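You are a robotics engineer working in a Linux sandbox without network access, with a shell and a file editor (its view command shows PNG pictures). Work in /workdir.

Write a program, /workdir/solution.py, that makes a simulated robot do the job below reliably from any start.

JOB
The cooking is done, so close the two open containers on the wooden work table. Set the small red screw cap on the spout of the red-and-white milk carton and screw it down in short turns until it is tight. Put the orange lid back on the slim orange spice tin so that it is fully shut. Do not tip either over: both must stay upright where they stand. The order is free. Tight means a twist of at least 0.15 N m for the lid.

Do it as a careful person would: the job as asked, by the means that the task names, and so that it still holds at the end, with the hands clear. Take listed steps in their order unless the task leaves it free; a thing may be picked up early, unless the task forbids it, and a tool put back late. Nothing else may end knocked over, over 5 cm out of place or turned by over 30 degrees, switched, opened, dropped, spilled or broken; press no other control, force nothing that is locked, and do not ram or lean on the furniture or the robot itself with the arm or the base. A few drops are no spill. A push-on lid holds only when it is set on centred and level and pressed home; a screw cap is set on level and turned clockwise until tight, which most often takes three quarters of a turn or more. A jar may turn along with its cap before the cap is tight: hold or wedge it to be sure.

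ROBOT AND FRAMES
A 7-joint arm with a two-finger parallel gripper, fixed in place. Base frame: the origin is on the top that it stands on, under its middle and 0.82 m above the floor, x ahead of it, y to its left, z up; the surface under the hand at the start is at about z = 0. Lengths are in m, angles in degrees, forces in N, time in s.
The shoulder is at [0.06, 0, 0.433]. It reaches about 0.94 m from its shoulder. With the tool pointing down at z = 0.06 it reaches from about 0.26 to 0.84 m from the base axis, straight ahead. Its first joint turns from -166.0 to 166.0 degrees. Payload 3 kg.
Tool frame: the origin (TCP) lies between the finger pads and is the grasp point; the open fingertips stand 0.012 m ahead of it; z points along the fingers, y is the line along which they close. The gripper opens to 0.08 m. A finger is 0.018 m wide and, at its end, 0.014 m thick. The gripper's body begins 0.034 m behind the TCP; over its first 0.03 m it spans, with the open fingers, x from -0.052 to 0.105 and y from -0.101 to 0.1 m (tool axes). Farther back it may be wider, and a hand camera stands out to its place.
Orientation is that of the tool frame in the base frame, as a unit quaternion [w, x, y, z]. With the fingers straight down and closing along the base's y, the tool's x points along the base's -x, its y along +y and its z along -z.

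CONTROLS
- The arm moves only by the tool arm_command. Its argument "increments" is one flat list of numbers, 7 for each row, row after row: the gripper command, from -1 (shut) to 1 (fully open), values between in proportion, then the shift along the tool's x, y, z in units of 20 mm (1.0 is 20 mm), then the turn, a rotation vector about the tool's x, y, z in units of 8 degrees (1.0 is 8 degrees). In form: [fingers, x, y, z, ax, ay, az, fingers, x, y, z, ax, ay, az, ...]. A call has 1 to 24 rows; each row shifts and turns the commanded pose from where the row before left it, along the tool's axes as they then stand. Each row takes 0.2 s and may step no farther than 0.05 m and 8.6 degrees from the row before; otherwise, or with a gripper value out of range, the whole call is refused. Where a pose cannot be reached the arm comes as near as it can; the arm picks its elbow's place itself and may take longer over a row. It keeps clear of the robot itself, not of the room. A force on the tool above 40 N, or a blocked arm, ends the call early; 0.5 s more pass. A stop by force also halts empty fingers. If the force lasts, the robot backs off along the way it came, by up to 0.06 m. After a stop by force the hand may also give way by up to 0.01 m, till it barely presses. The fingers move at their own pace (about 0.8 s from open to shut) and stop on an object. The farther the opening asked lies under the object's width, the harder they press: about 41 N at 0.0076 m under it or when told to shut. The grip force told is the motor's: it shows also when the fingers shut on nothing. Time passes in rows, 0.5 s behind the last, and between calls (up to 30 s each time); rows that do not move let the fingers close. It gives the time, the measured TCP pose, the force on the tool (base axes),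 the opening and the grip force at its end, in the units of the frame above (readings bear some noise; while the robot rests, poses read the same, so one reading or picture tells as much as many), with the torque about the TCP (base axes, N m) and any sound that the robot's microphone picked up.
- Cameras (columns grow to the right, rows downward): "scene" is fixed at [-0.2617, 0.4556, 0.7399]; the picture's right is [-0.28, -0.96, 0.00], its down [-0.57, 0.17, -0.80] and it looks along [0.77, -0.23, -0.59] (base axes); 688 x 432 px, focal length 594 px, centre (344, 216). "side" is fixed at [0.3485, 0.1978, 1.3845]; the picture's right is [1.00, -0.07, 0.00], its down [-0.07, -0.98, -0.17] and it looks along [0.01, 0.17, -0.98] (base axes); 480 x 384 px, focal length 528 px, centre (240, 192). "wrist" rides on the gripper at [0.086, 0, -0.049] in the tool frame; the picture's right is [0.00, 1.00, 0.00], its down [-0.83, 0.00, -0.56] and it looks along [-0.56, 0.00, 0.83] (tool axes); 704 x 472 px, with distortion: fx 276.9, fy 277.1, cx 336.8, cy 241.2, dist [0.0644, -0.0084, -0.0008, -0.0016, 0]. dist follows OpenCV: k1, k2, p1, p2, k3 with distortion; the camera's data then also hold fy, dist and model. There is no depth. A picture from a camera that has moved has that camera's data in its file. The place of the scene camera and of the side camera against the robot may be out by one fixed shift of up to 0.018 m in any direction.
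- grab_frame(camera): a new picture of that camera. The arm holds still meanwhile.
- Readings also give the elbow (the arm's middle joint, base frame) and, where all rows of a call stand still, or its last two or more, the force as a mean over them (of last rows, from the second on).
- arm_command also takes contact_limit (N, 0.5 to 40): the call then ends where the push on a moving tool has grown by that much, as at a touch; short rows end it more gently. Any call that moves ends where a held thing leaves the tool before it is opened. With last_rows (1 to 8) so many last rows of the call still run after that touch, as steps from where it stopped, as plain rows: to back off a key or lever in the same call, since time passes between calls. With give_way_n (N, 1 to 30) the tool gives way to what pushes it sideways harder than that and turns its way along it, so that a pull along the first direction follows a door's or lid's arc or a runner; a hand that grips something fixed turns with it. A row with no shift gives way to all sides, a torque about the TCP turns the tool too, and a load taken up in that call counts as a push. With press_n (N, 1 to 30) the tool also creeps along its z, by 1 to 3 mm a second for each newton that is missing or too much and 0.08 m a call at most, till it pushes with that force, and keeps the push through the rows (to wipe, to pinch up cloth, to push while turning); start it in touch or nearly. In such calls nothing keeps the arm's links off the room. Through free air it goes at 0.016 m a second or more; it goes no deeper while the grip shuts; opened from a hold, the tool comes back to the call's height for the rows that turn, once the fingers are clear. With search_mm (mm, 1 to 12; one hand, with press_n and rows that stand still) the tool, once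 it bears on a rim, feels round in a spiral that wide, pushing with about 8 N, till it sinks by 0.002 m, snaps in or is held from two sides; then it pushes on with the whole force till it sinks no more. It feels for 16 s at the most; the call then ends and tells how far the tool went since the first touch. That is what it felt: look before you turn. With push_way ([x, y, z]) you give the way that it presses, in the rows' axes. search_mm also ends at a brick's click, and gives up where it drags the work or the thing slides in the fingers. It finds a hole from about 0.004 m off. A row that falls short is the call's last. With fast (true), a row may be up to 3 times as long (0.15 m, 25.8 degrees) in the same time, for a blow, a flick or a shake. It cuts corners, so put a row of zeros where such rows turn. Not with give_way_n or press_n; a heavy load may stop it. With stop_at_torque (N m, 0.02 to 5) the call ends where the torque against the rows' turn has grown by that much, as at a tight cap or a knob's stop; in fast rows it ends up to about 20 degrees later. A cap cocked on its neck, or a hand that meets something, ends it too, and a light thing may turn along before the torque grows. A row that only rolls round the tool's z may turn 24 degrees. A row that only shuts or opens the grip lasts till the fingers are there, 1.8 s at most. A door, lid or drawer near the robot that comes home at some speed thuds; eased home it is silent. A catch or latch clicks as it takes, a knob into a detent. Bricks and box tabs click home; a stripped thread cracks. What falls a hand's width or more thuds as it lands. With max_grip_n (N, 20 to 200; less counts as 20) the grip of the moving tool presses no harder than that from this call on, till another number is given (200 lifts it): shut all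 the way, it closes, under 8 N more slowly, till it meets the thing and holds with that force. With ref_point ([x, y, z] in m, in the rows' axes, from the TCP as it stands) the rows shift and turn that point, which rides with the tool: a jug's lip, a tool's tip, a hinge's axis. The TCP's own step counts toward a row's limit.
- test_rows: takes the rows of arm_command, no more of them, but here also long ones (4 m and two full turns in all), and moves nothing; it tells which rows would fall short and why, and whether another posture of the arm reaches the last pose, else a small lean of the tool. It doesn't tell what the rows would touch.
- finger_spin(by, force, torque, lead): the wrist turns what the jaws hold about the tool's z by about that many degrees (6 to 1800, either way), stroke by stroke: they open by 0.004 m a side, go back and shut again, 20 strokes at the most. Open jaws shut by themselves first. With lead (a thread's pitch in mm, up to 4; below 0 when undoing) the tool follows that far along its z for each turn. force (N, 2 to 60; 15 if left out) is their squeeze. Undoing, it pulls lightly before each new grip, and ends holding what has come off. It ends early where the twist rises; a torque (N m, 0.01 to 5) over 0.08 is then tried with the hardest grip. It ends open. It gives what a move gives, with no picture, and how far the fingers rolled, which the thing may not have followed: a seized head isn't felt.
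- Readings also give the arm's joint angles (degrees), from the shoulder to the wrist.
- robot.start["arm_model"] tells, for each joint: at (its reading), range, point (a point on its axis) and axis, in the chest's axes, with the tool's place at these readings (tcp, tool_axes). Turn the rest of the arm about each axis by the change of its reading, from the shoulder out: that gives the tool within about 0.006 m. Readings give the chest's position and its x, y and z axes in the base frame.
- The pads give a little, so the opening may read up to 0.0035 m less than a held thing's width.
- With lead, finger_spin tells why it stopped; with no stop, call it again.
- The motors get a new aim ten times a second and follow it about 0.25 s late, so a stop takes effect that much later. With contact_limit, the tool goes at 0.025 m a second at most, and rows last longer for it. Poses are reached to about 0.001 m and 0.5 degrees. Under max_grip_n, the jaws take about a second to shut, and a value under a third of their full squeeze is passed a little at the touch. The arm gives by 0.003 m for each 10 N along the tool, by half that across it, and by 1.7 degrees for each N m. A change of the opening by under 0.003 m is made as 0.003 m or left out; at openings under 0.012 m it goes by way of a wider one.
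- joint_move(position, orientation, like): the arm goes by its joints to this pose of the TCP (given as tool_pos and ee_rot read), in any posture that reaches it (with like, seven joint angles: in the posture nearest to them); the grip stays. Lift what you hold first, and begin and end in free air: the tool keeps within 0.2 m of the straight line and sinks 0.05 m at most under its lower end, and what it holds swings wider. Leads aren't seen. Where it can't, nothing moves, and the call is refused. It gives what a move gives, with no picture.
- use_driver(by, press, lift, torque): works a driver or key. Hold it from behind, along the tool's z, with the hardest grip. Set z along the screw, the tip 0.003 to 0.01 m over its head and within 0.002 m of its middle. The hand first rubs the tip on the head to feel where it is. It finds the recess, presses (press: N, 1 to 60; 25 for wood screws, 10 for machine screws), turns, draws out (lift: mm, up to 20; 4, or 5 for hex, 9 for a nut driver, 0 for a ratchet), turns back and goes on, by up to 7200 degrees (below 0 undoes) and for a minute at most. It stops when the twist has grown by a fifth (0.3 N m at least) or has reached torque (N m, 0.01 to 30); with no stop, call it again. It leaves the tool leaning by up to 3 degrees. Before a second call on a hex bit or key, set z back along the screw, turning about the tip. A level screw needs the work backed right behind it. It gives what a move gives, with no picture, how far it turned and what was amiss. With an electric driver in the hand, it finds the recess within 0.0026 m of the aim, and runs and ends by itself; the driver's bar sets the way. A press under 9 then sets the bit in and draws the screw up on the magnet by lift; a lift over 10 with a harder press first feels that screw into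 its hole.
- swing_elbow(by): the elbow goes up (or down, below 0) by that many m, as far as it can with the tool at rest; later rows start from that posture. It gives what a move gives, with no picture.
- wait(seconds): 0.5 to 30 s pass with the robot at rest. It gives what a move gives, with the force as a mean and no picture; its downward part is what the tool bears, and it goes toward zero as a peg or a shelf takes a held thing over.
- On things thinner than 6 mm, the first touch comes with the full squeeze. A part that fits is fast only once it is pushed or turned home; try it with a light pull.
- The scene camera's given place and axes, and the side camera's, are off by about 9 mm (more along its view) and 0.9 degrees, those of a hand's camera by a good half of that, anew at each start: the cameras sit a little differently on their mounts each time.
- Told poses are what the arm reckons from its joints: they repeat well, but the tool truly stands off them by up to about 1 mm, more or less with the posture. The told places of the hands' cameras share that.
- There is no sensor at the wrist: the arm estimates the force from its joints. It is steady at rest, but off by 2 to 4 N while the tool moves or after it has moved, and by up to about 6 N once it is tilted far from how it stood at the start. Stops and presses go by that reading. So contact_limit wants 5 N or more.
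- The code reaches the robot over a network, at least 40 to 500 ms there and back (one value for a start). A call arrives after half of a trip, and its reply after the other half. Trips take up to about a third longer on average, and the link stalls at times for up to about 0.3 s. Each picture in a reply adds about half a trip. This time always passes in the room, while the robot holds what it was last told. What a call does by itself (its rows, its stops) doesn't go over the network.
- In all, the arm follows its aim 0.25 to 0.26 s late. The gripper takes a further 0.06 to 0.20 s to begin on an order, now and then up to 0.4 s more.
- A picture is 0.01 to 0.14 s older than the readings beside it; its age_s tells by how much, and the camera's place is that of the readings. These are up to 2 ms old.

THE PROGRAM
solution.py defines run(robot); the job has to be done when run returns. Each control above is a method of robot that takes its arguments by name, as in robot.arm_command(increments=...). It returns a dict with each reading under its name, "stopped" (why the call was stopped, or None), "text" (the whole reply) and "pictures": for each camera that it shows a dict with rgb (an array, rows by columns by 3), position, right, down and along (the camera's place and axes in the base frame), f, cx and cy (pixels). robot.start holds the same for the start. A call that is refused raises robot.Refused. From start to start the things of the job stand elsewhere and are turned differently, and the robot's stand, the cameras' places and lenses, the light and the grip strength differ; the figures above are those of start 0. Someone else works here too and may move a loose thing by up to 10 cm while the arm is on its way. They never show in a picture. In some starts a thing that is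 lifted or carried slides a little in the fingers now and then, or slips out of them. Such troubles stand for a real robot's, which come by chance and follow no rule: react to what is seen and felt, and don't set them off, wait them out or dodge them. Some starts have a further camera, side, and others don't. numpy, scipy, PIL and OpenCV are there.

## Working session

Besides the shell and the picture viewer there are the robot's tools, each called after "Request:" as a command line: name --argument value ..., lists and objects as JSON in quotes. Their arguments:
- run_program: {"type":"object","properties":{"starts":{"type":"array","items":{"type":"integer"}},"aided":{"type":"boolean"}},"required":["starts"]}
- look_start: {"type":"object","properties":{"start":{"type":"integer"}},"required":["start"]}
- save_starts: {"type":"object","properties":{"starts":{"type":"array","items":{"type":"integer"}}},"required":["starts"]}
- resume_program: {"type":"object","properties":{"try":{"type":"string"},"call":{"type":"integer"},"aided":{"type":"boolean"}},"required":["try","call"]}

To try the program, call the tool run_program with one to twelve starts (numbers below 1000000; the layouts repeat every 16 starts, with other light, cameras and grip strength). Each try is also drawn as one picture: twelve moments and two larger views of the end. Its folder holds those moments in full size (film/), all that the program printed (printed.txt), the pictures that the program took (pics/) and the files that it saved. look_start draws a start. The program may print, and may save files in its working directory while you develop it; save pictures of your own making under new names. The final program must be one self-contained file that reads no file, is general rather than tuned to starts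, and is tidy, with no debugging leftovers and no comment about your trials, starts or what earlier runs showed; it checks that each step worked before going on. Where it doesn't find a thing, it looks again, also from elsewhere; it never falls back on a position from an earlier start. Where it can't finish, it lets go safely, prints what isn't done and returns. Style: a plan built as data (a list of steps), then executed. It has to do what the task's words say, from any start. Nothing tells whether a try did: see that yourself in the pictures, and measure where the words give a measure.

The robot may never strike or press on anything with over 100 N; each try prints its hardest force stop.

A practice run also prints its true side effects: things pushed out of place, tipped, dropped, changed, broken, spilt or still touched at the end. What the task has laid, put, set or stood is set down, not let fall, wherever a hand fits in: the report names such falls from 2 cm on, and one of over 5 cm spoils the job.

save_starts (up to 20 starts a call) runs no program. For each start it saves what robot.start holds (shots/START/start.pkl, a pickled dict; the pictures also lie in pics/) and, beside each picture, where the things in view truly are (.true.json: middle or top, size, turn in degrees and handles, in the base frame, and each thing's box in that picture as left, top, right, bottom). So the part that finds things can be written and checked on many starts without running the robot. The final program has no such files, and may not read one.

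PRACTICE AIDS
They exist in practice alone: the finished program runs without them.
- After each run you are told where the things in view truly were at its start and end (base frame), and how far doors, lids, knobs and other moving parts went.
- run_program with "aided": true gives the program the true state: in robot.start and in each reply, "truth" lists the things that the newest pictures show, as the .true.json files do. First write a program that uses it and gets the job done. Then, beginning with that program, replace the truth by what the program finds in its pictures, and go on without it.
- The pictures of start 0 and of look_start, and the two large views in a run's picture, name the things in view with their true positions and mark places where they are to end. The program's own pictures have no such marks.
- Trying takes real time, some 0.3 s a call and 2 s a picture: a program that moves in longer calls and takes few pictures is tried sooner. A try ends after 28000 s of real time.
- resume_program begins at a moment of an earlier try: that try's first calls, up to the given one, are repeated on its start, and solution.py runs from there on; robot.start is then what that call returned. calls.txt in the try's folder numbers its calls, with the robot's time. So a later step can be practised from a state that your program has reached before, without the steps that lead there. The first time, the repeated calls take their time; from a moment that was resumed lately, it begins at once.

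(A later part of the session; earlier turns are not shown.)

```bash
cd /workdir; cat src/30_fit.py src/40_room.py
```

```text
# ---------------------------------------------------------------- measuring

@dataclass
class Edges:
    """Points of a part's outline (in its own axes), and where a picture shows them."""
    view: View
    points: np.ndarray
    pixels: np.ndarray
    normals: np.ndarray
    sought: int

    def misfit(self, foot, axes=np.eye(3), mount=None):
        """How far outside of the seen edge each point lies, in pixels."""
        shown = self.view.project(foot + self.points @ axes.T, mount)
        return np.sum((shown - self.pixels) * self.normals, 1)

    def agreement(self, foot, axes=np.eye(3), tolerance=0.8):
        return np.sum(np.abs(self.misfit(foot, axes)) < tolerance) / self.sought


def outline(view, circles, foot, axes):
    """The points of the circles that lie on their common outline, with outward normals."""
    points = np.vstack([ring(90, radius, z) for radius, z in circles])
    pixels = view.project(foot + points @ axes.T)
    tangents = view.project(foot + (points + 0.01 * np.cross(UP, points)) @ axes.T) - pixels
    normals = unit(tangents[:, ::-1] * [1, -1])
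    hull = cv2.convexHull(pixels.astype(np.float32), returnPoints=False)[:, 0]
    normals *= np.sign(np.sum(normals * (pixels - pixels[hull].mean(0)), 1))[:, None]
    return points[hull], pixels[hull], normals[hull]


def trace(view, image, colour, points, pixels, normals, reach):
    """Seek, along each normal, the border of a patch of this colour (for steel: a bright line)."""
    steps = np.arange(-reach - 3.0, reach + 3.01, 0.25)
    profile = sample(image, pixels[:, None] + steps[None, :, None] * normals[:, None])

    def shifted(by):
        return profile[:, 12 + by:len(steps) - 12 + by]

    if colour == "steel":
        middle, sides = shifted(0)[..., 2], np.stack([shifted(-10)[..., 2], shifted(10)[..., 2]])
        strength = (middle - sides.mean(0)) * ramp(middle - sides.max(0), 0.0, 4.0) / 4
    else:
        weights = {"red": (1.0, 0.0), "pale": (-1.0, 0.0), "orange": (1.0, 0.5)}[colour]
        wide, narrow = (np.tensordot(weights, np.subtract(tints(shifted(k)), tints(shifted(-k))), 1) for k in (8, 3))
        strength = (np.linalg.norm(shifted(3) - shifted(-3), axis=2) * ramp(wide, 0.04, 0.14)
                    * ramp(narrow / np.maximum(wide, 0.04), 0.1, 0.3))
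    best = np.clip(strength.argmax(1), 1, strength.shape[1] - 2)
    before, peak, after = (strength[np.arange(len(best)), best + k] for k in (-1, 0, 1))
    found = (peak > 2.5) & (peak >= np.maximum(before, after)) & view.inside(pixels, reach + 3)
    offset = steps[12 + best] + 0.125 * (after - before) / np.maximum(2 * peak - before - after, 1e-6)
    return Edges(view, points[found], (pixels + offset[:, None] * normals)[found], normals[found], len(points))


def adjust(misfit, start, expected, spread, tolerance, rounds=5):
    """Robust least squares on misfits in pixels, with each number held near what is expected."""
    numbers = np.array(start, float)
    for _ in range(rounds):
        now = misfit(numbers)
        slopes = np.stack([(misfit(numbers + 0.01 * step) - now) / 0.01 for step in np.diag(spread)], 1)
        weighted = slopes.T / (1 + (now / tolerance) ** 2)
        pull = weighted @ now + (numbers - expected) / spread
        numbers = numbers - spread * np.linalg.solve(weighted @ slopes + np.eye(len(numbers)), pull)
    return numbers


def fit_outline(view, circles, colour, placing, start, spread, reaches):
    """Adjust the numbers that `placing` turns into (foot, axes) till the outline fits the picture."""
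    image, numbers = view.smooth(0.7), np.array(start, float)
    for reach in reaches:
        edges = trace(view, image, colour, *outline(view, circles, *placing(numbers)), reach)
        if len(edges.points) < 15:
            return numbers, edges, 0.0
        numbers = adjust(lambda v: edges.misfit(*placing(v)), numbers, start, np.array(spread), 0.3 * reach)
    return numbers, edges, edges.agreement(*placing(numbers))


def upright(foot):
    return foot, np.eye(3)


def measure(view, kind, foot, height_spread=0.0001):
    """Fit a thing that stands near this foot; gives its foot, its edges and the share of them that agree."""
    shape = SHAPES[kind]
    return fit_outline(view, shape.circles, shape.colour, upright, foot * [1, 1, 0], (0.01, 0.01, height_spread),
                       (8, 5, 3, 2, 2))


def calibrate(mount, sightings):
    """Fit the camera's mount together with the feet of things seen from several sides.

    `sightings` is a list of (foot, edges in each picture); gives the mount and the feet.
    """
    def misfit(v):
        return np.concatenate([edges.misfit(v[6 + 3 * i:9 + 3 * i], mount=v[:6])
                               for i, (_, seen) in enumerate(sightings) for edges in seen])

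    feet = np.array([foot for foot, _ in sightings])
    expected = np.r_[np.zeros(6), (feet * [1, 1, 0]).ravel()]
    spread = np.r_[[0.004] * 3, [0.008] * 3, [0.02, 0.02, 0.0005] * len(feet)]
    numbers = np.r_[mount, feet.ravel()]
    for tolerance in (8.0, 2.0, 0.6):
        numbers = adjust(misfit, numbers, expected, spread, tolerance, rounds=3)
    return numbers[:6], numbers[6:].reshape(-1, 3)


def carton_heading(view, foot, near=None):
    """Fit the square of the carton's red top; gives its turn (of four alike) and the agreement."""
    half = SHAPES["carton"].radius
    quarters = [turn("z", 90 * i) for i in range(4)]

    def around(points):
        return np.vstack([np.asarray(points) @ q.T for q in quarters])

    if near is None:
        red, headings = colour_maps(view)["red"], np.arange(0.0, 90.0, 2.0)
        corners = around([(half - a, half - b, CARTON_TOP) for a, b in ((0.003, 0.003), (0.003, 0.01), (0.01, 0.003))])
        beyond = around([(half + 0.004, y, CARTON_TOP) for y in np.linspace(-0.025, 0.025, 5)])
        shares = [sample(red, view.project(np.array([foot + p @ turn("z", h).T for h in headings]))).mean(1)
                  for p in (corners, beyond)]
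        near = headings[np.argmax(shares[0] - shares[1])]
    points = around([(half, y, CARTON_TOP) for y in np.linspace(-0.031, 0.031, 24)])
    along = around([(0.0, 0.001, 0.0)] * 24)
    image, start = view.smooth(0.7), np.r_[foot, near]
    numbers = start
    for reach in (10, 5, 3):
        axes = turn("z", numbers[3])
        pixels = view.project(numbers[:3] + points @ axes.T)
        normals = unit((view.project(numbers[:3] + (points + along) @ axes.T) - pixels)[:, ::-1] * [1, -1])
        normals *= np.sign(np.sum(normals * (pixels - pixels.mean(0)), 1))[:, None]
        edges = trace(view, image, "red", points, pixels, normals, reach)
        numbers = adjust(lambda v: edges.misfit(v[:3], turn("z", v[3])), numbers, start,
                         np.array([0.001, 0.001, 0.0005, 10.0]), 0.4 * reach)
    return numbers[3], edges.agreement(numbers[:3], turn("z", numbers[3]), 1.5)


def relief(views):
    """Points that stand above the table, from pictures taken side by side (plane-sweep stereo)."""
    first, images = views[0], [view.smooth(0.8) for view in views]
    height, width = first.rgb.shape[:2]
    grid = np.stack(np.meshgrid(np.arange(0, width, 2), np.arange(0, height, 2)), -1)
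    own, place, rays = images[0][::2, ::2], first.camera()[0], first.rays(grid.reshape(-1, 2))
    rays = (rays / -np.minimum(rays[:, 2:], -0.05)).reshape(*own.shape)
    drops = 1 / np.linspace(1 / (place[2] + 0.02), 1 / (place[2] - 0.21), 80)
    costs = np.empty((len(drops), *own.shape[:2]), np.float32)
    for i, drop in enumerate(drops):
        points = (place + drop * rays).astype(np.float32)
        differences = [np.abs(sample(image, view.project(points)) - own).sum(2)
                       for view, image in zip(views[1:], images[1:])]
        costs[i] = cv2.blur(np.mean(differences, 0), (5, 5))
    best, least = costs.argmin(0), costs.min(0)
    rival = np.where(np.abs(np.arange(len(drops))[:, None, None] - best) > 3, costs, np.inf).min(0)
    points = place + drops[best][..., None] * rays
    sure = (rival > 1.5 * least + 2.0) & (points[..., 2] > 0.018) & (best < len(drops) - 1)
    points = points[sure]
    if len(points):
        points = points[cKDTree(points).query_ball_point(points, 0.008, return_length=True) >= 8]
    return points


# ---------------------------------------------------------------- the arm's build, and room for it

def tool_axes(yaw, lean):
    """Fingers down, turned by yaw; a lean above 0 dips the camera's side of the hand."""
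    return turn("z", yaw) @ np.diag([-1.0, 1.0, -1.0]) @ turn("y", -lean)


def yaw_and_lean(axes, near_yaw):
    yaw = np.degrees(np.arctan2(-axes[0, 1], axes[1, 1]))
    return near_yaw + wrap(yaw - near_yaw, 360), np.degrees(np.arcsin(-axes[2, 0]))


def block(xs, ys, zs):
    """Points on the faces of a box."""
    ticks = [np.linspace(low, high, 2 + int((high - low) / 0.008)) for low, high in (xs, ys, zs)]
    points = np.stack(np.meshgrid(*ticks), -1).reshape(-1, 3)
    return points[np.any((points == points.min(0)) | (points == points.max(0)), axis=1)]


HAND = np.vstack([block((-0.022, 0.022), (-0.101, 0.101), (-0.060, -0.034)),     # body, lower part
                  block((-0.032, 0.032), (-0.104, 0.104), (-0.125, -0.060)),     # body, upper part
                  block((-0.052, -0.030), (-0.017, 0.017), (-0.081, -0.044)),    # box on its back
                  block((0.030, 0.080), (-0.007, 0.007), (-0.097, -0.065)),      # camera's stalk
                  block((0.075, 0.108), (-0.016, 0.016), (-0.081, -0.044)),      # camera
                  block((-0.045, 0.045), (-0.045, 0.090), (-0.160, -0.108))])    # last link


def hand_points(pose, opening):
    half = opening / 2
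    fingers = [block((-0.010, 0.010), sides, (-0.034, 0.012)) for sides in ((half, half + 0.022), (-half - 0.022, -half))]
    return pose[:3] + np.vstack([HAND, *fingers]) @ tool_axes(*pose[3:]).T


class Build:
    """The arm's kinematics, and balls that cover its wrist and forearm."""

    def __init__(self, reading):
        model = reading["arm_model"]
        chest, chest_axes = np.array(reading["chest position"]), np.array(reading["chest axes"])
        self.rest, self.range = np.array(model["at"]), np.array(model["range"]) + [2.0, -2.0]
        self.pivots = chest + np.array(model["point"]) @ chest_axes
        self.axes = unit(np.array(model["axis"]) @ chest_axes)
        self.tcp = chest + np.array(model["tcp"]) @ chest_axes
        self.tool = (np.array(model["tool_axes"]) @ chest_axes).T
        wrist, (forearm, side, roll) = self.pivots[5], self.axes[4:]
        neck = self.tcp + roll * np.dot(wrist - self.tcp, roll)
        self.balls = [(4, wrist + a * forearm + b * side, radius) for a, b, radius in (
            (0.0, 0.0, 0.056), (0.0, 0.04, 0.056), (0.0, 0.08, 0.054), (-0.06, 0.085, 0.045),
            (-0.12, 0.07, 0.045), (-0.18, 0.04, 0.055), (-0.24, 0.0, 0.065))]
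        self.balls += [(5, neck + a * roll, 0.052) for a in (-0.04, 0.0, 0.04)] + [(5, (wrist + neck) / 2, 0.056)]

    def links(self, joints):
        """How each link is turned and shifted from where it was at the model's readings."""
        turns = Rotation.from_rotvec(self.axes * (joints - self.rest)[:, None], degrees=True).as_matrix()
        axes, shift, frames = np.eye(3), np.zeros(3), []
        for own, pivot in zip(turns, self.pivots):
            axes, shift = axes @ own, shift + axes @ (pivot - own @ pivot)
            frames.append((axes, shift))
        return frames

    def solve(self, joints, pose, locked=()):
        """The joints for a pose that lie nearest to these, or None if there are none."""
        goal = tool_axes(*pose[3:])
        for _ in range(30):
            frames = self.links(joints)
            tcp = frames[-1][0] @ self.tcp + frames[-1][1]
            error = np.r_[pose[:3] - tcp, Rotation.from_matrix(goal @ (frames[-1][0] @ self.tool).T).as_rotvec()]
            if np.linalg.norm(error) < 0.002:
                return joints if np.all((joints > self.range[:, 0]) & (joints < self.range[:, 1])) else None
            spins = np.array([axes @ axis for (axes, _), axis in zip(frames, self.axes)])
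            arms = tcp - np.array([axes @ pivot + shift for (axes, shift), pivot in zip(frames, self.pivots)])
            slopes = np.c_[np.cross(spins, arms), spins].T
            slopes[:, list(locked)] = 0
            step = np.degrees(slopes.T @ np.linalg.solve(slopes @ slopes.T + 1e-4 * np.eye(6), error))
            joints = joints + step * min(1.0, 15 / np.abs(step).max())
        return None

    def follow(self, poses):
        """The joints at each of these poses, with the elbow up at the first; None if one is out of reach."""
        bearing = azimuth(poses[0])
        joints = self.solve(np.array([bearing, 10, 0, 125, 0, 45, bearing - poses[0][3]]), poses[0], locked=(2,))
        stops = [joints]
        for start, goal in zip(poses, poses[1:]):
            for pose in line(start, goal, 0.06, 15.0):
                if joints is not None:
                    joints = self.solve(joints, pose)
            stops.append(joints)
        return None if joints is None else stops

    def ball_places(self, joints):
        frames = self.links(joints)
        return (np.array([frames[link][0] @ centre + frames[link][1] for link, centre, _ in self.balls]),
                np.array([radius for _, _, radius in self.balls]))


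def line(start, goal, step=0.04, angle=8.0):
    """Poses from start (left out) to goal, no farther apart than step and angle, in an arc round the base."""
    first, last = (np.r_[np.hypot(*pose[:2]), np.radians(azimuth(pose)), pose[2:]] for pose in (start, goal))
    way = (last - first) * [1, max(first[0], last[0]), 1, 1, 1]
    count = int(np.ceil(max(1, np.linalg.norm(way[:3]) / step, np.linalg.norm(way[3:]) / angle)))
    polar = np.linspace(first, last, count + 1)[1:]
    return np.c_[polar[:, 0] * np.cos(polar[:, 1]), polar[:, 0] * np.sin(polar[:, 1]), polar[:, 2:]]


@dataclass
class Table:
    """What is known to stand on the table."""
    feet: dict = field(default_factory=dict)
    heading: float = 0.0            # the carton's turn
    clutter: np.ndarray = field(default_factory=lambda: np.empty((0, 3)))
    columns: cKDTree = None

    def gap_to(self, kind, points):
        shape, offset = SHAPES[kind], points - self.feet[kind] * [1, 1, 0]
        if kind == "carton":
            level = np.linalg.norm(np.maximum(np.abs(offset @ turn("z", self.heading))[:, :2] - shape.radius - 0.002, 0), axis=1)
        else:
            level = np.maximum(np.linalg.norm(offset[:, :2], axis=1) - shape.radius, 0)
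        return np.hypot(level, np.maximum(offset[:, 2] - shape.height, 0))

    def add_clutter(self, points):
        """Keep these points, but for those on the job's own things, as columns that reach down to the table."""
        points = np.vstack([self.clutter, points])
        for kind in self.feet:
            points = points[self.gap_to(kind, points) > 0.015]
        self.clutter = np.unique(np.round(points / 0.004), axis=0) * 0.004
        stacked = np.vstack([(self.clutter - depth * UP)[self.clutter[:, 2] > depth] for depth in np.arange(0, 0.22, 0.008)])
        self.columns = cKDTree(np.unique(np.round(stacked / 0.004), axis=0) * 0.004) if len(stacked) else None

    def gap(self, points, besides=()):
        """Each point's distance from the nearest thing, up to 0.12."""
        gaps = [np.full(len(points), 0.12)] + [self.gap_to(kind, points) for kind in self.feet if kind not in besides]
        if self.columns is not None:
            gaps.append(self.columns.query(points, distance_upper_bound=0.12)[0])
        return np.min(gaps, 0)

    def gap_along(self, foot, camera):
        """How near the line of sight to a flat part passes by the carton or the tin."""
        sight = np.linspace(foot + 0.007 * UP, camera, 60)
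        return min([self.gap_to(kind, sight).min() for kind in ("carton", "tin") if kind in self.feet], default=1.0)
```

```bash
cd /workdir; cat src/50_arm.py; cat dev/hook.py; cat dev/t_ik.py
```

```text
# ---------------------------------------------------------------- moving

TRAVEL = 0.27       # the tool crosses the table at this height or above
TOUCH = 6.0         # a push of this size counts as a touch
GIVE = 0.00025      # the tool is sent this much lower for each newton of push that is missing


def raised(pose, by):
    return pose + np.array([0.0, 0.0, by, 0.0, 0.0])


def at_height(pose, z):
    return raised(pose, z - pose[2])


def yaws_at(place):
    """The yaws that the wrist's range allows over a place."""
    return azimuth(place) + np.arange(-95.0, 186.0, 10.0)


class Arm:
    """Sends the tool through poses of the base frame. `pose` is where it was sent, `seen` where a look found it."""

    def __init__(self, robot):
        self.robot, self.build, self.reading = robot, Build(robot.start), robot.start
        self.pose, self.seen, self.axes = np.zeros(5), np.zeros(5), np.eye(3)
        self.opening, self.mount, self.unloaded, self.sounds = 0.08, np.zeros(6), 0.0, []
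        self.look()

    def look(self):
        """Take a picture; where the tool stands off by more than the arm's resolution, reckon from there."""
        view = View(self.robot.grab_frame(camera="wrist")["pictures"]["wrist"], self.mount)
        (place, axes), joints = view.tool(), self.reading["joint angles"]
        self.seen = np.r_[place, yaw_and_lean(axes, joints[0] + joints[2] - joints[6])]
        shifted, sunk = apart(self.seen, self.pose) > 0.0009, abs(place[2] - self.pose[2]) > 0.0007
        turned = Rotation.from_matrix(axes @ self.axes.T).magnitude() > np.radians(0.7)
        self.pose = np.where([shifted, shifted, sunk, turned, turned], self.seen, self.pose)
        self.axes = axes if turned else self.axes
        return view

    def send(self, poses, **options):
        """Go through the poses, one row each; False if the arm stopped on its way."""
        for first in range(0, len(poses), 24):
            rows = []
            for pose in poses[first:first + 24]:
                axes = tool_axes(*pose[3:])
                rows += [self.opening / 0.04 - 1, *((pose - self.pose)[:3] @ self.axes / 0.02),
                         *(Rotation.from_matrix(self.axes.T @ axes).as_rotvec(degrees=True) / 8)]
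                self.pose, self.axes = pose, axes
            self.reading = self.robot.arm_command(increments=[round(float(x), 5) for x in rows], **options)
            self.sounds.append(str(self.reading.get("heard", "")))
            if self.reading["stopped"] or np.linalg.norm(self.reading["tool_pos"] - self.pose[:3]) > 0.008:
                say("   stopped:", (self.reading["stopped"] or self.reading["text"].split("elbow")[1])[:150], self.reading["tool_pos"], self.pose, self.reading["wrist_force"]) #D
                self.look()
                return False
        return True

    def go(self, goal, step=0.04, angle=8.0, rests=0, **options):
        if not self.send([*line(self.pose, goal, step, angle), *[goal] * rests], **options):
            raise Trouble(f"the arm did not get there: {self.reading['stopped'] or 'out of reach'}")

    def lift_elbow(self):
        if abs(self.reading["joint angles"][2]) > 12:
            say("   swing from", self.reading["joint angles"], self.pose) #D
            self.reading = self.robot.swing_elbow(by=0.3)
            self.look()
            say("   swing to", self.reading["joint angles"], self.seen) #D

    def travel(self, goal):
        """Go up, across and down to a pose."""
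        height = max(self.pose[2], goal[2], TRAVEL)
        if height > self.pose[2] + 0.003:
            self.go(at_height(self.pose, height), 0.025)
        self.go(at_height(goal, height))
        self.lift_elbow()
        if height > goal[2] + 0.003:
            self.go(goal, 0.025)

    def joints_at(self, goal, *further):
        """The joints after travelling to a pose and at further ones; None where out of reach."""
        stops = self.build.follow([at_height(goal, max(goal[2], TRAVEL)), goal, *further])
        return stops and stops[1:]

    def settle(self, goal):
        """Come to a pose nearby as exactly as the arm can, and take the force there for no push."""
        for _ in range(4):
            self.go(goal, 0.01, rests=2)
            view = self.look()
            if apart(self.seen, goal) < 0.0006:
                break
            self.pose = np.r_[0.4 * goal[:2] + 0.6 * self.seen[:2], self.pose[2:]]
        self.unloaded += self.push()
        return view

    def push(self):
        return self.reading.get("mean force", self.reading["wrist_force"])[2] - self.unloaded

    def lower(self, by, at_least):
        """Go straight down slowly, or till something is touched; touches before `at_least` are noise."""
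        start = self.pose
        for _ in range(3):
            touched = not self.send(line(self.pose, raised(start, -by), 0.0007), contact_limit=TOUCH)
            if not touched or self.pose[2] < start[2] - at_least:
                break
        return self.look()

    def bear(self, force, goal):
        """Turn and shift sideways to a pose, going down or up so as to push with a force."""
        missing = force - self.push()
        depth = GIVE * np.clip(missing, -12.0, 7.0) * (abs(missing) > 1.5)
        self.go(at_height(goal, self.pose[2] - depth), angle=5.0, rests=2)
        return self.look()

    def press(self, force, goal):
        """Bring the push up or down to a force."""
        for _ in range(8):
            view = self.bear(force, goal)
            if abs(force - self.push()) < 2.5:
                break
        return view

    def grip(self, opening):
        self.opening = opening
        self.send([self.pose], max_grip_n=200)
        return self.reading["gripper_width"]


# ---- development only
import pickle, time, traceback
np.set_printoptions(precision=4, suppress=True, linewidth=200)
TRUTH = {}
NAMES = {'carton': 'milk carton', 'tin': 'cinnamon tin', 'cap': 'lid', 'lid': 'cinnamon tin lid'}
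LOG = []
LINES = []
def say(*a):
    LINES.append('[%d] ' % len(LOG) + ' '.join(str(x) for x in a))
def err(kind, foot):
    t = TRUTH.get(NAMES[kind])
    return '' if t is None else 'err %s' % np.round((np.array(foot[:2]) - t['centre'][:2]) * 1000, 1)
def near_truth(kind, foot):
    t = TRUTH.get(NAMES[kind])
    return t is not None and apart(foot, t['centre']) < 0.02
def true_hold(kind, view):
    t = TRUTH.get(NAMES[kind])
    if t is None: return ''
    p, R = view.tool()
    return 'true mid %s tilt %s' % (np.round((np.array(t['centre']) - p) @ R * 1000, 1), t.get('tilt'))
def seat_error(kind):
    t, c = TRUTH.get(NAMES[kind]), TRUTH.get(NAMES[CLOSURES[kind].container])
    if t is None or c is None: return ''
    return 'part %s tilt %s cont %s yaw %s tilt %s rel %s' % (t['centre'], t.get('tilt'), c['centre'][:2], c['yaw'], c.get('tilt'), (t['yaw'] - c['yaw'] + 180) % 360 - 180)
class Tap:
    def __init__(s, robot):
        s._r = robot; s.start = robot.start; s.Refused = robot.Refused; s._note(robot.start)
    def _note(s, rep):
        for t in rep.get('truth', []) or []: TRUTH[t['name']] = t
    def __getattr__(s, name):
        def call(**k):
            rep = getattr(s._r, name)(**k); s._note(rep)
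            slim = {a: b for a, b in rep.items() if a != 'pictures'}
            slim['pictures'] = {c: {a: b for a, b in p.items() if a != 'rgb'} for c, p in rep.get('pictures', {}).items()}
            LOG.append((name, k, slim))
            if rep.get('heard'): say('   HEARD', rep['heard'])
            return rep
        return call
_run, _Job = run, Job
JOBS = []
class Job(_Job):
    def __init__(s, robot):
        _Job.__init__(s, robot); JOBS.append(s)
def run(robot):
    import builtins
    global print
    def print(*a):
        say('PRINT', *a); builtins.print(*a)
    t0 = time.process_time()
    try:
        _run(Tap(robot))
    except Exception:
        say(traceback.format_exc()); builtins.print(traceback.format_exc())
    finally:
        say('cpu', time.process_time() - t0)
        open('dbg.txt', 'w').write('\n'.join(LINES) + '\n')
        j = JOBS[-1] if JOBS else None
        pickle.dump(dict(log=LOG, mount=j and j.arm.mount, clutter=j and j.table.clutter, feet=j and j.table.feet), open('log.pkl', 'wb'))
import sys,time; sys.path.insert(0,'dev')
from lib import *
b=Build(pickle.load(open('shots/5/start.pkl','rb')))
t=time.time()
for r in (0.28,0.3,0.32,0.35,0.4,0.6,0.75,0.8,0.84):
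    for z,lean in ((0.014,0),(0.014,25),(0.11,0),(0.205,0),(0.205,25),(0.3,-10),(0.42,-10)):
        f=turn('z',45)@[r,0,z]
        print('r',r,'z',z,'lean',lean,''.join('#' if b.follow([np.r_[f[:2],max(z,.27),y,lean],np.r_[f,y,lean]]) else '.' for y in yaws_at(f)))
print(time.time()-t)
```

```bash
cd /workdir; cat src/60_job.py
```

```text
# ---------------------------------------------------------------- the job

class Stage(IntEnum):
    """How far a part has come."""
    UNKNOWN = 0
    CAMERA_READY = 1
    LOOSE = 2
    HELD = 3
    SET_ON = 4
    HOME = 5
    CHECKED = 6


@dataclass(frozen=True)
class Closure:
    """A part's container, and the heights of the part's underside on it."""
    container: str
    set_on: float
    home: float


CLOSURES = {"cap": Closure("carton", 0.194, 0.191), "lid": Closure("tin", 0.097, 0.096)}
LEANS = (0.0, 8.0, -8.0, 14.0, -14.0, 20.0, 25.0)
AMPLE_ROOM, LEAST_ROOM = 0.02, 0.003
FIRST_TURN, STROKE = 50.0, 100.0        # the hand's turn with the grip that brings the cap, and with each later one
LIGHT_PRESS, FIRM_PRESS = 8.0, 23.0     # on the cap; under the firm one the table holds the carton with over 0.2 N m
NUDGES = ((0, 0), (1, 0), (-1, 0), (2, 0), (-2, 0), (0, 1), (0, -1))    # in steps of 1.2 mm along the tool's x and y


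def grasp(kind, lean, lift=0.0015):
    """A hold: the part's foot in the tool's axes, and the lean at which the part is level.

    The fingers point at the part's middle and end `lift` above its underside.
    """
    middle, axes, angle = SHAPES[kind].height / 2, tool_axes(0.0, lean), np.radians(abs(lean))
    above = lift + 0.012 * np.cos(angle) + 0.009 * np.sin(angle) - middle
    return np.r_[above / np.cos(angle) * UP - middle * axes[2], lean]


def pose_for(hold, foot, yaw):
    """The pose at which a part in this hold is level and has its foot at a place."""
    return np.r_[foot - tool_axes(yaw, hold[3]) @ hold[:3], yaw, hold[3]]


def wide_for(kind):
    return 2 * SHAPES[kind].radius + 0.018


def fit_hold(view, kind, hold):
    """Fit the outline of the part between the fingers; gives its hold and the agreement."""
    place, axes = view.tool()
    shape = SHAPES[kind]
    hold, _, agreement = fit_outline(
        view, shape.circles, shape.colour, lambda v: (place + axes @ v[:3], axes @ tool_axes(0.0, v[3]).T),
        hold, (0.003, 0.001, 0.003, 6.0), (14, 7, 4, 2, 2))
    return hold, agreement


class Job:
    def __init__(self, robot):
        self.arm, self.table = Arm(robot), Table()
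        views = [View(picture) for picture in robot.start["pictures"].values()]
        self.hints = {kind: likely_places(views, kind) for kind in SHAPES}
        self.stage = dict.fromkeys(CLOSURES, Stage.UNKNOWN)
        self.calibrated = False
        self.hold = None            # of the part in the fingers
        self.hold_bias = None       # what a fit of its outline is off by
        self.taken_from = None      # its foot and the yaw when it was picked up

    # ------------------------------------------------------------ finding

    def note(self, view):
        """Update the places of the open containers and loose parts that a picture shows; gives their kinds."""
        kinds = [closure.container for part, closure in CLOSURES.items() if self.stage[part] < Stage.SET_ON]
        kinds += [part for part in CLOSURES if self.stage[part] < Stage.HELD]
        return [kind for kind in kinds if self.recognise(view, kind)]

    def recognise(self, view, kind):
        for score, guess in spot(view, kind):
            if score < 0.4 or (kind in CLOSURES and self.table.gap_along(guess, view.camera()[0]) == 0):
                say("   (weak", kind, round(score, 2), err(kind, guess), ")") if near_truth(kind, guess) else None #D
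                continue
            foot, _, agreement = measure(view, kind, guess, 0.0001 if self.calibrated else 0.005)
            say("   recognise", kind, round(score, 2), foot, round(agreement, 2), err(kind, foot)) #D
            if agreement > 0.6:
                self.table.feet[kind] = foot * [1, 1, 0]
                if kind == "carton":
                    self.table.heading = carton_heading(view, foot)[0]
                return True
        return False

    def lose(self, kind, near):
        self.table.feet.pop(kind, None)
        self.hints[kind].insert(0, near)

    def find(self, kind):
        """Where a thing stands. Looks from high up: toward each hint of it, then from bearings to either side."""
        hints = self.hints[kind][:3] or [self.arm.pose]
        outlooks = [(azimuth(place), np.clip(np.hypot(*place[:2]), 0.38, 0.48)) for place in hints]
        outlooks += [(np.clip(outlooks[0][0] + by, -30, 90), 0.40) for by in (25, 50, -25, -50)]
        for bearing, radius in outlooks:
            pose = np.r_[turn("z", bearing) @ [radius, 0.0, 0.42], bearing, -10.0]
            if kind not in self.table.feet and self.arm.joints_at(pose):
                say("  look for", kind, "from", pose) #D
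                self.arm.travel(pose)
                self.note(self.arm.look())
        if kind not in self.table.feet:
            raise Trouble(f"the {kind} is nowhere to be seen")
        return self.table.feet[kind]

    def look_down_on(self, kind):
        """Three pictures side by side from above a thing, at the handiest yaw from which nothing hides it."""
        foot, steps = self.table.feet[kind], ((0.02, 0.02, 0), (0.02, -0.02, 0), (-0.02, -0.02, 0))

        def cost(yaw):
            camera = foot + 0.30 * UP + tool_axes(yaw, -10.0) @ (CAMERA_PLACE + [0.03, 0, 0])
            hidden = kind in CLOSURES and self.table.gap_along(foot, camera) < 0.015
            return 1000 * hidden + abs(yaw - self.arm.pose[3]) + 2 * max(0, abs(yaw - azimuth(foot) - 20) - 70)

        for yaw in sorted(yaws_at(foot), key=cost):
            poses = [np.r_[foot + 0.30 * UP + turn("z", yaw) @ step, yaw, -10.0] for step in steps]
            if self.arm.joints_at(*poses):
                self.arm.travel(poses[0])
                views = [self.arm.look()]
                for pose in poses[1:]:
                    self.arm.go(pose)
                    views.append(self.arm.look())
                return views
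        raise Trouble(f"the {kind} is out of reach")

    def survey(self, kind):
        """Find a thing and map what stands around it."""
        for _ in range(4):
            foot = self.find(kind)
            views = self.look_down_on(kind)
            if not any(kind in self.note(view) for view in views[::-1]):
                self.lose(kind, foot)
            elif apart(foot, self.table.feet[kind]) < 0.025:
                self.table.add_clutter(relief(views))
                return self.table.feet[kind]
        raise Trouble(f"the {kind} does not show from above where it seemed to be")

    def measure_close(self, view, kind):
        """Measure a thing that should be right under the hand."""
        foot, _, agreement = measure(view, kind, self.table.feet[kind])
        say("   close", kind, foot, round(agreement, 2), err(kind, foot), "tool", self.arm.seen) #D
        if agreement < 0.45 or apart(foot, self.table.feet[kind]) > 0.005:
            raise Trouble(f"the {kind} is no longer where it was")
        self.table.feet[kind] = foot * [1, 1, 0]
        return self.table.feet[kind]

    def calibrate_camera(self, _):
        """Look at the carton's spout from all round and from several heights, to learn how the hand's camera sits."""
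        if self.calibrated:
            return
        arm, foot, seen = self.arm, self.find("carton"), []
        arm.opening = 0.08
        for yaw, height in ((5.0, 0.33), (-60.0, 0.235), (30.0, 0.27), (120.0, 0.225), (75.0, 0.30)):
            pose = np.r_[foot[:2], height, azimuth(foot) + yaw, 0.0]
            if arm.joints_at(pose):
                arm.go(pose) if seen else arm.travel(pose)
                view = arm.look()
                fits = [measure(view, "carton", guess, 0.005) for _, guess in spot(view, "carton", foot, 0.025, 1)]
                say("   spout", [(f[0], f[2]) for f in fits]) #D
                seen += [edges for _, edges, agreement in fits if agreement > 0.5]
                if not seen:
                    break
        if len(seen) >= 4:
            mount, (foot,) = calibrate(arm.mount, [(foot, seen)])
            misfits = [np.median(np.abs(edges.misfit(foot, mount=mount))) for edges in seen]
            say("   calibrated", mount[:3] * 1000, np.degrees(mount[3:]), np.array(misfits), foot, err("carton", foot)) #D
            if max(misfits) < 1.2:
                arm.mount, self.table.feet["carton"], self.calibrated = mount, foot * [1, 1, 0], True
                return
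        self.lose("carton", foot)
        raise Trouble("the looks at the spout do not agree")

    def survey_container(self, kind):
        self.survey(CLOSURES[kind].container)

    # ------------------------------------------------------------ choosing

    def best_yaw(self, kind, hold, foot, besides, sweep=0.0):
        """The yaw that leaves most room for hand and arm, with a part in this hold at this place.

        From there the hand must be able to turn clockwise by `sweep`. Gives (room, yaw).
        """
        middle, choices = azimuth(foot) + 30 + sweep / 2, []
        for yaw in yaws_at(foot)[int(np.ceil(sweep / 10)):]:
            poses = [pose_for(hold, foot, yaw - by) for by in np.arange(0.0, sweep + 1, 25.0)]
            room = min(self.table.gap(hand_points(pose, wide_for(kind)), besides).min() for pose in poses)
            choices.append((min(room, AMPLE_ROOM), 1e-5 * abs(yaw - middle), poses))
        best = (-1.0, 0.0, middle)
        for room, cost, poses in sorted(choices, key=lambda choice: choice[1] - choice[0]):
            if room - cost <= best[0] - best[1]:
                break
            stops = self.arm.joints_at(*poses)
            if stops:
                for centres, radii in map(self.arm.build.ball_places, stops):
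                    room = min(room, np.min(self.table.gap(centres) - radii))
                if room - cost > best[0] - best[1]:
                    best = (room, cost, poses[0][3])
        return best[0], best[2]

    def yaw_at_container(self, kind, hold, sweep=FIRST_TURN):
        container = CLOSURES[kind].container
        seat = self.table.feet[container] + CLOSURES[kind].home * UP
        return self.best_yaw(kind, hold, seat, (kind, container), sweep if kind == "cap" else 0.0)

    def choose_grasp(self, kind):
        """The hold and the yaw for picking a part up that leave room both there and at its container."""
        choices = []
        for lean in LEANS:
            hold = grasp(kind, lean)
            room, yaw = self.best_yaw(kind, hold, self.table.feet[kind], (kind,))
            if room >= LEAST_ROOM:
                room = min(room, self.yaw_at_container(kind, hold)[0])
            say("   lean", lean, "room", round(room, 4), "yaw", round(yaw)) #D
            if room >= LEAST_ROOM:
                choices.append((room - 0.0003 * abs(lean), hold, yaw))
            if room >= AMPLE_ROOM:
                break
        if not choices:
            raise Trouble(f"there is no room for the hand at the {kind}")
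        return max(choices, key=lambda choice: choice[0])[1:]

    # ------------------------------------------------------------ handling

    def holds(self, kind):
        return self.arm.opening == 0 and abs(self.arm.reading["gripper_width"] - 2 * SHAPES[kind].radius) < 0.004

    def held_foot(self):
        return self.arm.seen[:3] + tool_axes(*self.arm.seen[3:]) @ self.hold[:3]

    def take(self, kind):
        width = self.arm.grip(0.0)
        say("   grip", width, self.arm.reading["gripper_force"]) #D
        if not self.holds(kind):
            raise Trouble(f"the fingers shut to {width:.3f} m, not on the {kind}")

    def let_go(self, kind):
        self.arm.grip(wide_for(kind))
        self.hold = None

    def pick_up(self, kind):
        arm, foot = self.arm, self.survey(kind)
        hold, yaw = self.choose_grasp(kind)
        say("  grasp", hold, yaw) #D
        arm.opening = wide_for(kind)
        arm.travel(at_height(pose_for(hold, foot, yaw), TRAVEL))
        for height in (0.13, 0.065, 0.022):
            arm.go(raised(pose_for(hold, foot, yaw), height), 0.02)
            foot = self.measure_close(arm.look(), kind)
        arm.go(pose_for(hold, foot, yaw), 0.004, contact_limit=TOUCH + 2)
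        self.measure_close(arm.look(), kind)
        self.take(kind)
        view = arm.look()
        place, axes = view.tool()
        self.hold = np.r_[(foot - place) @ axes * [1, 0, 1], arm.seen[4]]
        fitted, agreement = fit_hold(view, kind, self.hold)
        self.hold_bias = fitted - self.hold
        say("   hold", self.hold * [1e3, 1e3, 1e3, 1], "bias", self.hold_bias * [1e3, 1e3, 1e3, 1], round(agreement, 2), true_hold(kind, view), arm.reading["joint angles"]) #D
        self.stage[kind], self.taken_from = Stage.HELD, (self.table.feet.pop(kind), yaw)
        arm.go(at_height(arm.pose, TRAVEL), 0.02)
        self.follow_hold(arm.look(), kind)

    def follow_hold(self, view, kind):
        """See that the part is still in the fingers, and where it has slid to."""
        if not self.holds(kind):
            raise Trouble(f"the {kind} has slipped out")
        fitted, agreement = fit_hold(view, kind, self.hold + self.hold_bias)
        say("   in hand", (fitted - self.hold_bias) * [1e3, 1e3, 1e3, 1], round(agreement, 2), true_hold(kind, view)) #D
        slide = fitted - self.hold_bias - self.hold
        if agreement > 0.5:
            self.hold = self.hold + slide * [1, 0, 1, abs(slide[3]) > 4.0]

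    def put_back(self, kind):
        """Set the part in the fingers down where it was taken from."""
        foot, yaw = self.taken_from
        self.arm.travel(pose_for(self.hold, foot + 0.012 * UP, yaw))
        self.arm.lower(0.014, 0.004)
        self.let_go(kind)
        self.stage[kind], self.table.feet[kind] = Stage.LOOSE, foot

    def set_on(self, kind):
        arm, closure = self.arm, CLOSURES[kind]
        rim = SHAPES[closure.container].height
        foot = self.survey(closure.container)
        self.follow_hold(arm.look(), kind)
        room, yaw = self.yaw_at_container(kind, self.hold)
        say("  set on: room", room, "yaw", yaw) #D
        if room < LEAST_ROOM:
            raise Trouble(f"there is no room for the hand at the {closure.container}", Stage.LOOSE)
        arm.travel(pose_for(self.hold, foot + (rim + 0.038) * UP, yaw))
        for nudge in NUDGES:
            view = arm.look()
            self.follow_hold(view, kind)
            foot = self.measure_close(view, closure.container)
            aim = foot + 0.0012 * turn("z", yaw) @ np.r_[nudge, 0]
            arm.settle(pose_for(self.hold, aim + (rim + 0.004) * UP, yaw))
            arm.lower(rim + 0.005 - closure.set_on, 0.002)
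            say("   lowered", self.held_foot() - foot, arm.reading["wrist_force"], seat_error(kind), arm.reading["joint angles"]) #D
            if self.holds(kind) and self.held_foot()[2] < closure.set_on + 0.002:
                return
            arm.go(raised(arm.pose, rim + 0.038 - self.held_foot()[2]), 0.01)
        raise Trouble(f"the {kind} does not go onto the {closure.container}", Stage.LOOSE)

    # ------------------------------------------------------------ closing

    def track_carton(self, view):
        """Follow the carton by its spout's flange and its top; gives how far it has turned since the last look."""
        table = self.table
        foot, _, agreement = fit_outline(view, (FLANGE,), "pale", upright, table.feet["carton"],
                                         (0.002, 0.002, 0.0001), (10, 5, 3, 2))
        if agreement > 0.25:
            table.feet["carton"] = foot * [1, 1, 0]
        say("      flange", foot, round(agreement, 2), err("cap", foot), "underside", cap_height(view, foot)) #D
        heading, agreement = max((carton_heading(view, table.feet["carton"], near) for near in (table.heading, None)),
                                 key=lambda fit: fit[1])
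        say("      heading", round(heading, 1), round(agreement, 2), "tool", self.arm.seen, round(self.arm.push(), 1), self.arm.reading["torque"][2], seat_error("cap")) #D
        if agreement < 0.25:
            raise Trouble("the carton's top is not where it was")
        change = wrap(heading - table.heading, 90.0)
        table.heading += change
        return change

    def grip_cap_afresh(self):
        """Take the cap on the spout from straight above, with a whole stroke ahead."""
        arm, hold, seat = self.arm, grasp("cap", 0.0, 0.004), CLOSURES["cap"].home * UP
        room, yaw = self.yaw_at_container("cap", hold, STROKE)
        if room < LEAST_ROOM:
            raise Trouble("there is no room to turn the cap")
        arm.opening = wide_for("cap")
        above = raised(pose_for(hold, self.table.feet["carton"] + seat, yaw), 0.015)
        if apart(arm.pose, above) < 0.02:
            arm.go(at_height(arm.pose, above[2]))
            arm.go(above)
        else:
            arm.travel(above)
        self.track_carton(arm.look())
        arm.settle(pose_for(hold, self.table.feet["carton"] + seat, yaw))
        self.take("cap")
        self.hold = hold

    def end_stroke(self, foot, yaw, heading):
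        """Take the weight off, turn the carton back to its old heading if it has come along, and let go."""
        arm = self.arm
        self.track_carton(arm.press(1.0, pose_for(self.hold, foot, yaw)))
        if abs(heading - self.table.heading) > 5:
            arm.go(at_height(pose_for(self.hold, foot, yaw + heading - self.table.heading), arm.pose[2]), angle=5.0)
            self.table.heading = heading
        self.let_go("cap")
        self.track_carton(arm.look())

    def screw_down(self, kind):
        """Turn the cap in strokes, pressing the carton onto the table, till the carton slides round with the hand."""
        arm, heading, step = self.arm, self.table.heading, 20.0
        if self.hold is not None:
            foot, yaw = self.table.feet["carton"], arm.pose[3]
            arm.press(LIGHT_PRESS, pose_for(self.hold, foot, yaw))
            for by in (FIRST_TURN / 2, FIRST_TURN):
                self.track_carton(arm.bear(LIGHT_PRESS, pose_for(self.hold, foot, yaw - by)))
            self.end_stroke(foot, yaw - FIRST_TURN, heading)
        for _ in range(10):
            self.grip_cap_afresh()
            foot, yaw, along = self.table.feet["carton"], arm.pose[3], 0
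            last_yaw = yaw - STROKE
            self.track_carton(arm.press(FIRM_PRESS, pose_for(self.hold, foot, yaw)))
            while along < 3 and yaw - step > last_yaw - 1 and arm.seen[2] - 0.012 > FLANGE[1] + 0.0015:
                yaw -= step
                followed = -self.track_carton(arm.bear(FIRM_PRESS, pose_for(self.hold, foot, yaw)))
                along = along + (arm.push() > FIRM_PRESS - 3) if followed > 0.7 * step else 0
                say("    step", step, "followed", round(followed, 1), "along", along) #D
                step = 7.0 if followed > 0.15 * step else 20.0
            self.end_stroke(foot, yaw, heading)
            if along == 3:
                return
        raise Trouble("the cap does not get tight")

    def press_home(self, kind):
        """Press the lid down till it snaps."""
        arm = self.arm
        arm.sounds, pose = arm.sounds[-1:], arm.pose
        for _ in range(10):
            if any("snap" in sound for sound in arm.sounds):
                break
            arm.bear(20.0, pose)
            say("    press", arm.seen, arm.push(), arm.sounds, seat_error(kind)) #D
        else:
            raise Trouble("the lid does not snap on", Stage.HELD)
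        arm.press(1.0, pose)
        self.let_go(kind)

    def check_closed(self, kind):
        arm, closure, shape = self.arm, CLOSURES[kind], SHAPES[kind]
        arm.go(raised(arm.pose, 0.015))
        view = arm.look()
        if kind == "cap":
            self.track_carton(view)
        seat = self.table.feet[closure.container] + closure.home * UP
        foot, _, agreement = fit_outline(view, shape.circles, shape.colour, upright, seat, (0.0005, 0.0005, 0.003), (8, 4, 2, 2))
        say("   check", foot - seat, agreement, seat_error(kind)) #D

    def withdraw(self, kind, back_to=None):
        """Take the hand up and away. A part that is being carried stays in it, unless the work goes back further."""
        arm = self.arm
        arm.look()
        if self.stage[kind] == Stage.HELD and not self.holds(kind):
            self.stage[kind] = Stage.LOOSE
            self.lose(kind, arm.pose[:3])
        if back_to is not None:
            if back_to < Stage.HELD and self.holds(kind):
                self.put_back(kind)
            self.stage[kind] = min(self.stage[kind], back_to)
        if self.stage[kind] != Stage.HELD and arm.opening == 0:
            self.let_go(kind)
        if arm.pose[2] < TRAVEL:
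            arm.send(line(arm.pose, at_height(arm.pose, TRAVEL + 0.03), 0.02))


def cap_height(view, foot): #D
    f, _, a = fit_outline(view, ((0.0129, 0.0),), "red", upright, foot * [1, 1, 0] + 0.192 * UP, (0.00002, 0.00002, 0.003), (8, 4, 2, 2)) #D
    return round(f[2], 4), round(a, 2) #D


# ---------------------------------------------------------------- the plan

@dataclass(frozen=True)
class Step:
    part: str
    task: str
    action: Callable
    gives: Stage


PLAN = [
    Step("cap", "calibrate the hand's camera", Job.calibrate_camera, Stage.CAMERA_READY),
    Step("cap", "find the carton", Job.survey_container, Stage.LOOSE),
    Step("cap", "pick up the cap", Job.pick_up, Stage.HELD),
    Step("cap", "set the cap on the spout", Job.set_on, Stage.SET_ON),
    Step("cap", "screw the cap tight", Job.screw_down, Stage.HOME),
    Step("cap", "check the cap", Job.check_closed, Stage.CHECKED),
    Step("lid", "calibrate the hand's camera", Job.calibrate_camera, Stage.CAMERA_READY),
    Step("lid", "find the tin", Job.survey_container, Stage.LOOSE),
    Step("lid", "pick up the lid", Job.pick_up, Stage.HELD),
    Step("lid", "set the lid on the tin", Job.set_on, Stage.SET_ON),
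    Step("lid", "press the lid home", Job.press_home, Stage.HOME),
    Step("lid", "check the lid", Job.check_closed, Stage.CHECKED),
]
ATTEMPTS = 4


def run(robot):
    job = Job(robot)
    for part in CLOSURES:
        for _ in range(ATTEMPTS):
            back_to = None
            try:
                for step in PLAN:
                    if step.part == part and job.stage[part] < step.gives:
                        say("STEP", step.task, job.arm.reading["t"]) #D
                        step.action(job, part)
                        job.stage[part] = step.gives
            except (Trouble, robot.Refused) as trouble:
                print(f"Could not {step.task}: {trouble}")
                back_to = getattr(trouble, "back_to", None)
            job.withdraw(part, back_to)
            if job.stage[part] == Stage.CHECKED:
                break
    undone = [step.task for step in PLAN if job.stage[step.part] < step.gives]
    print("Not done: " + "; ".join(undone) if undone else "Both containers are closed.")
```

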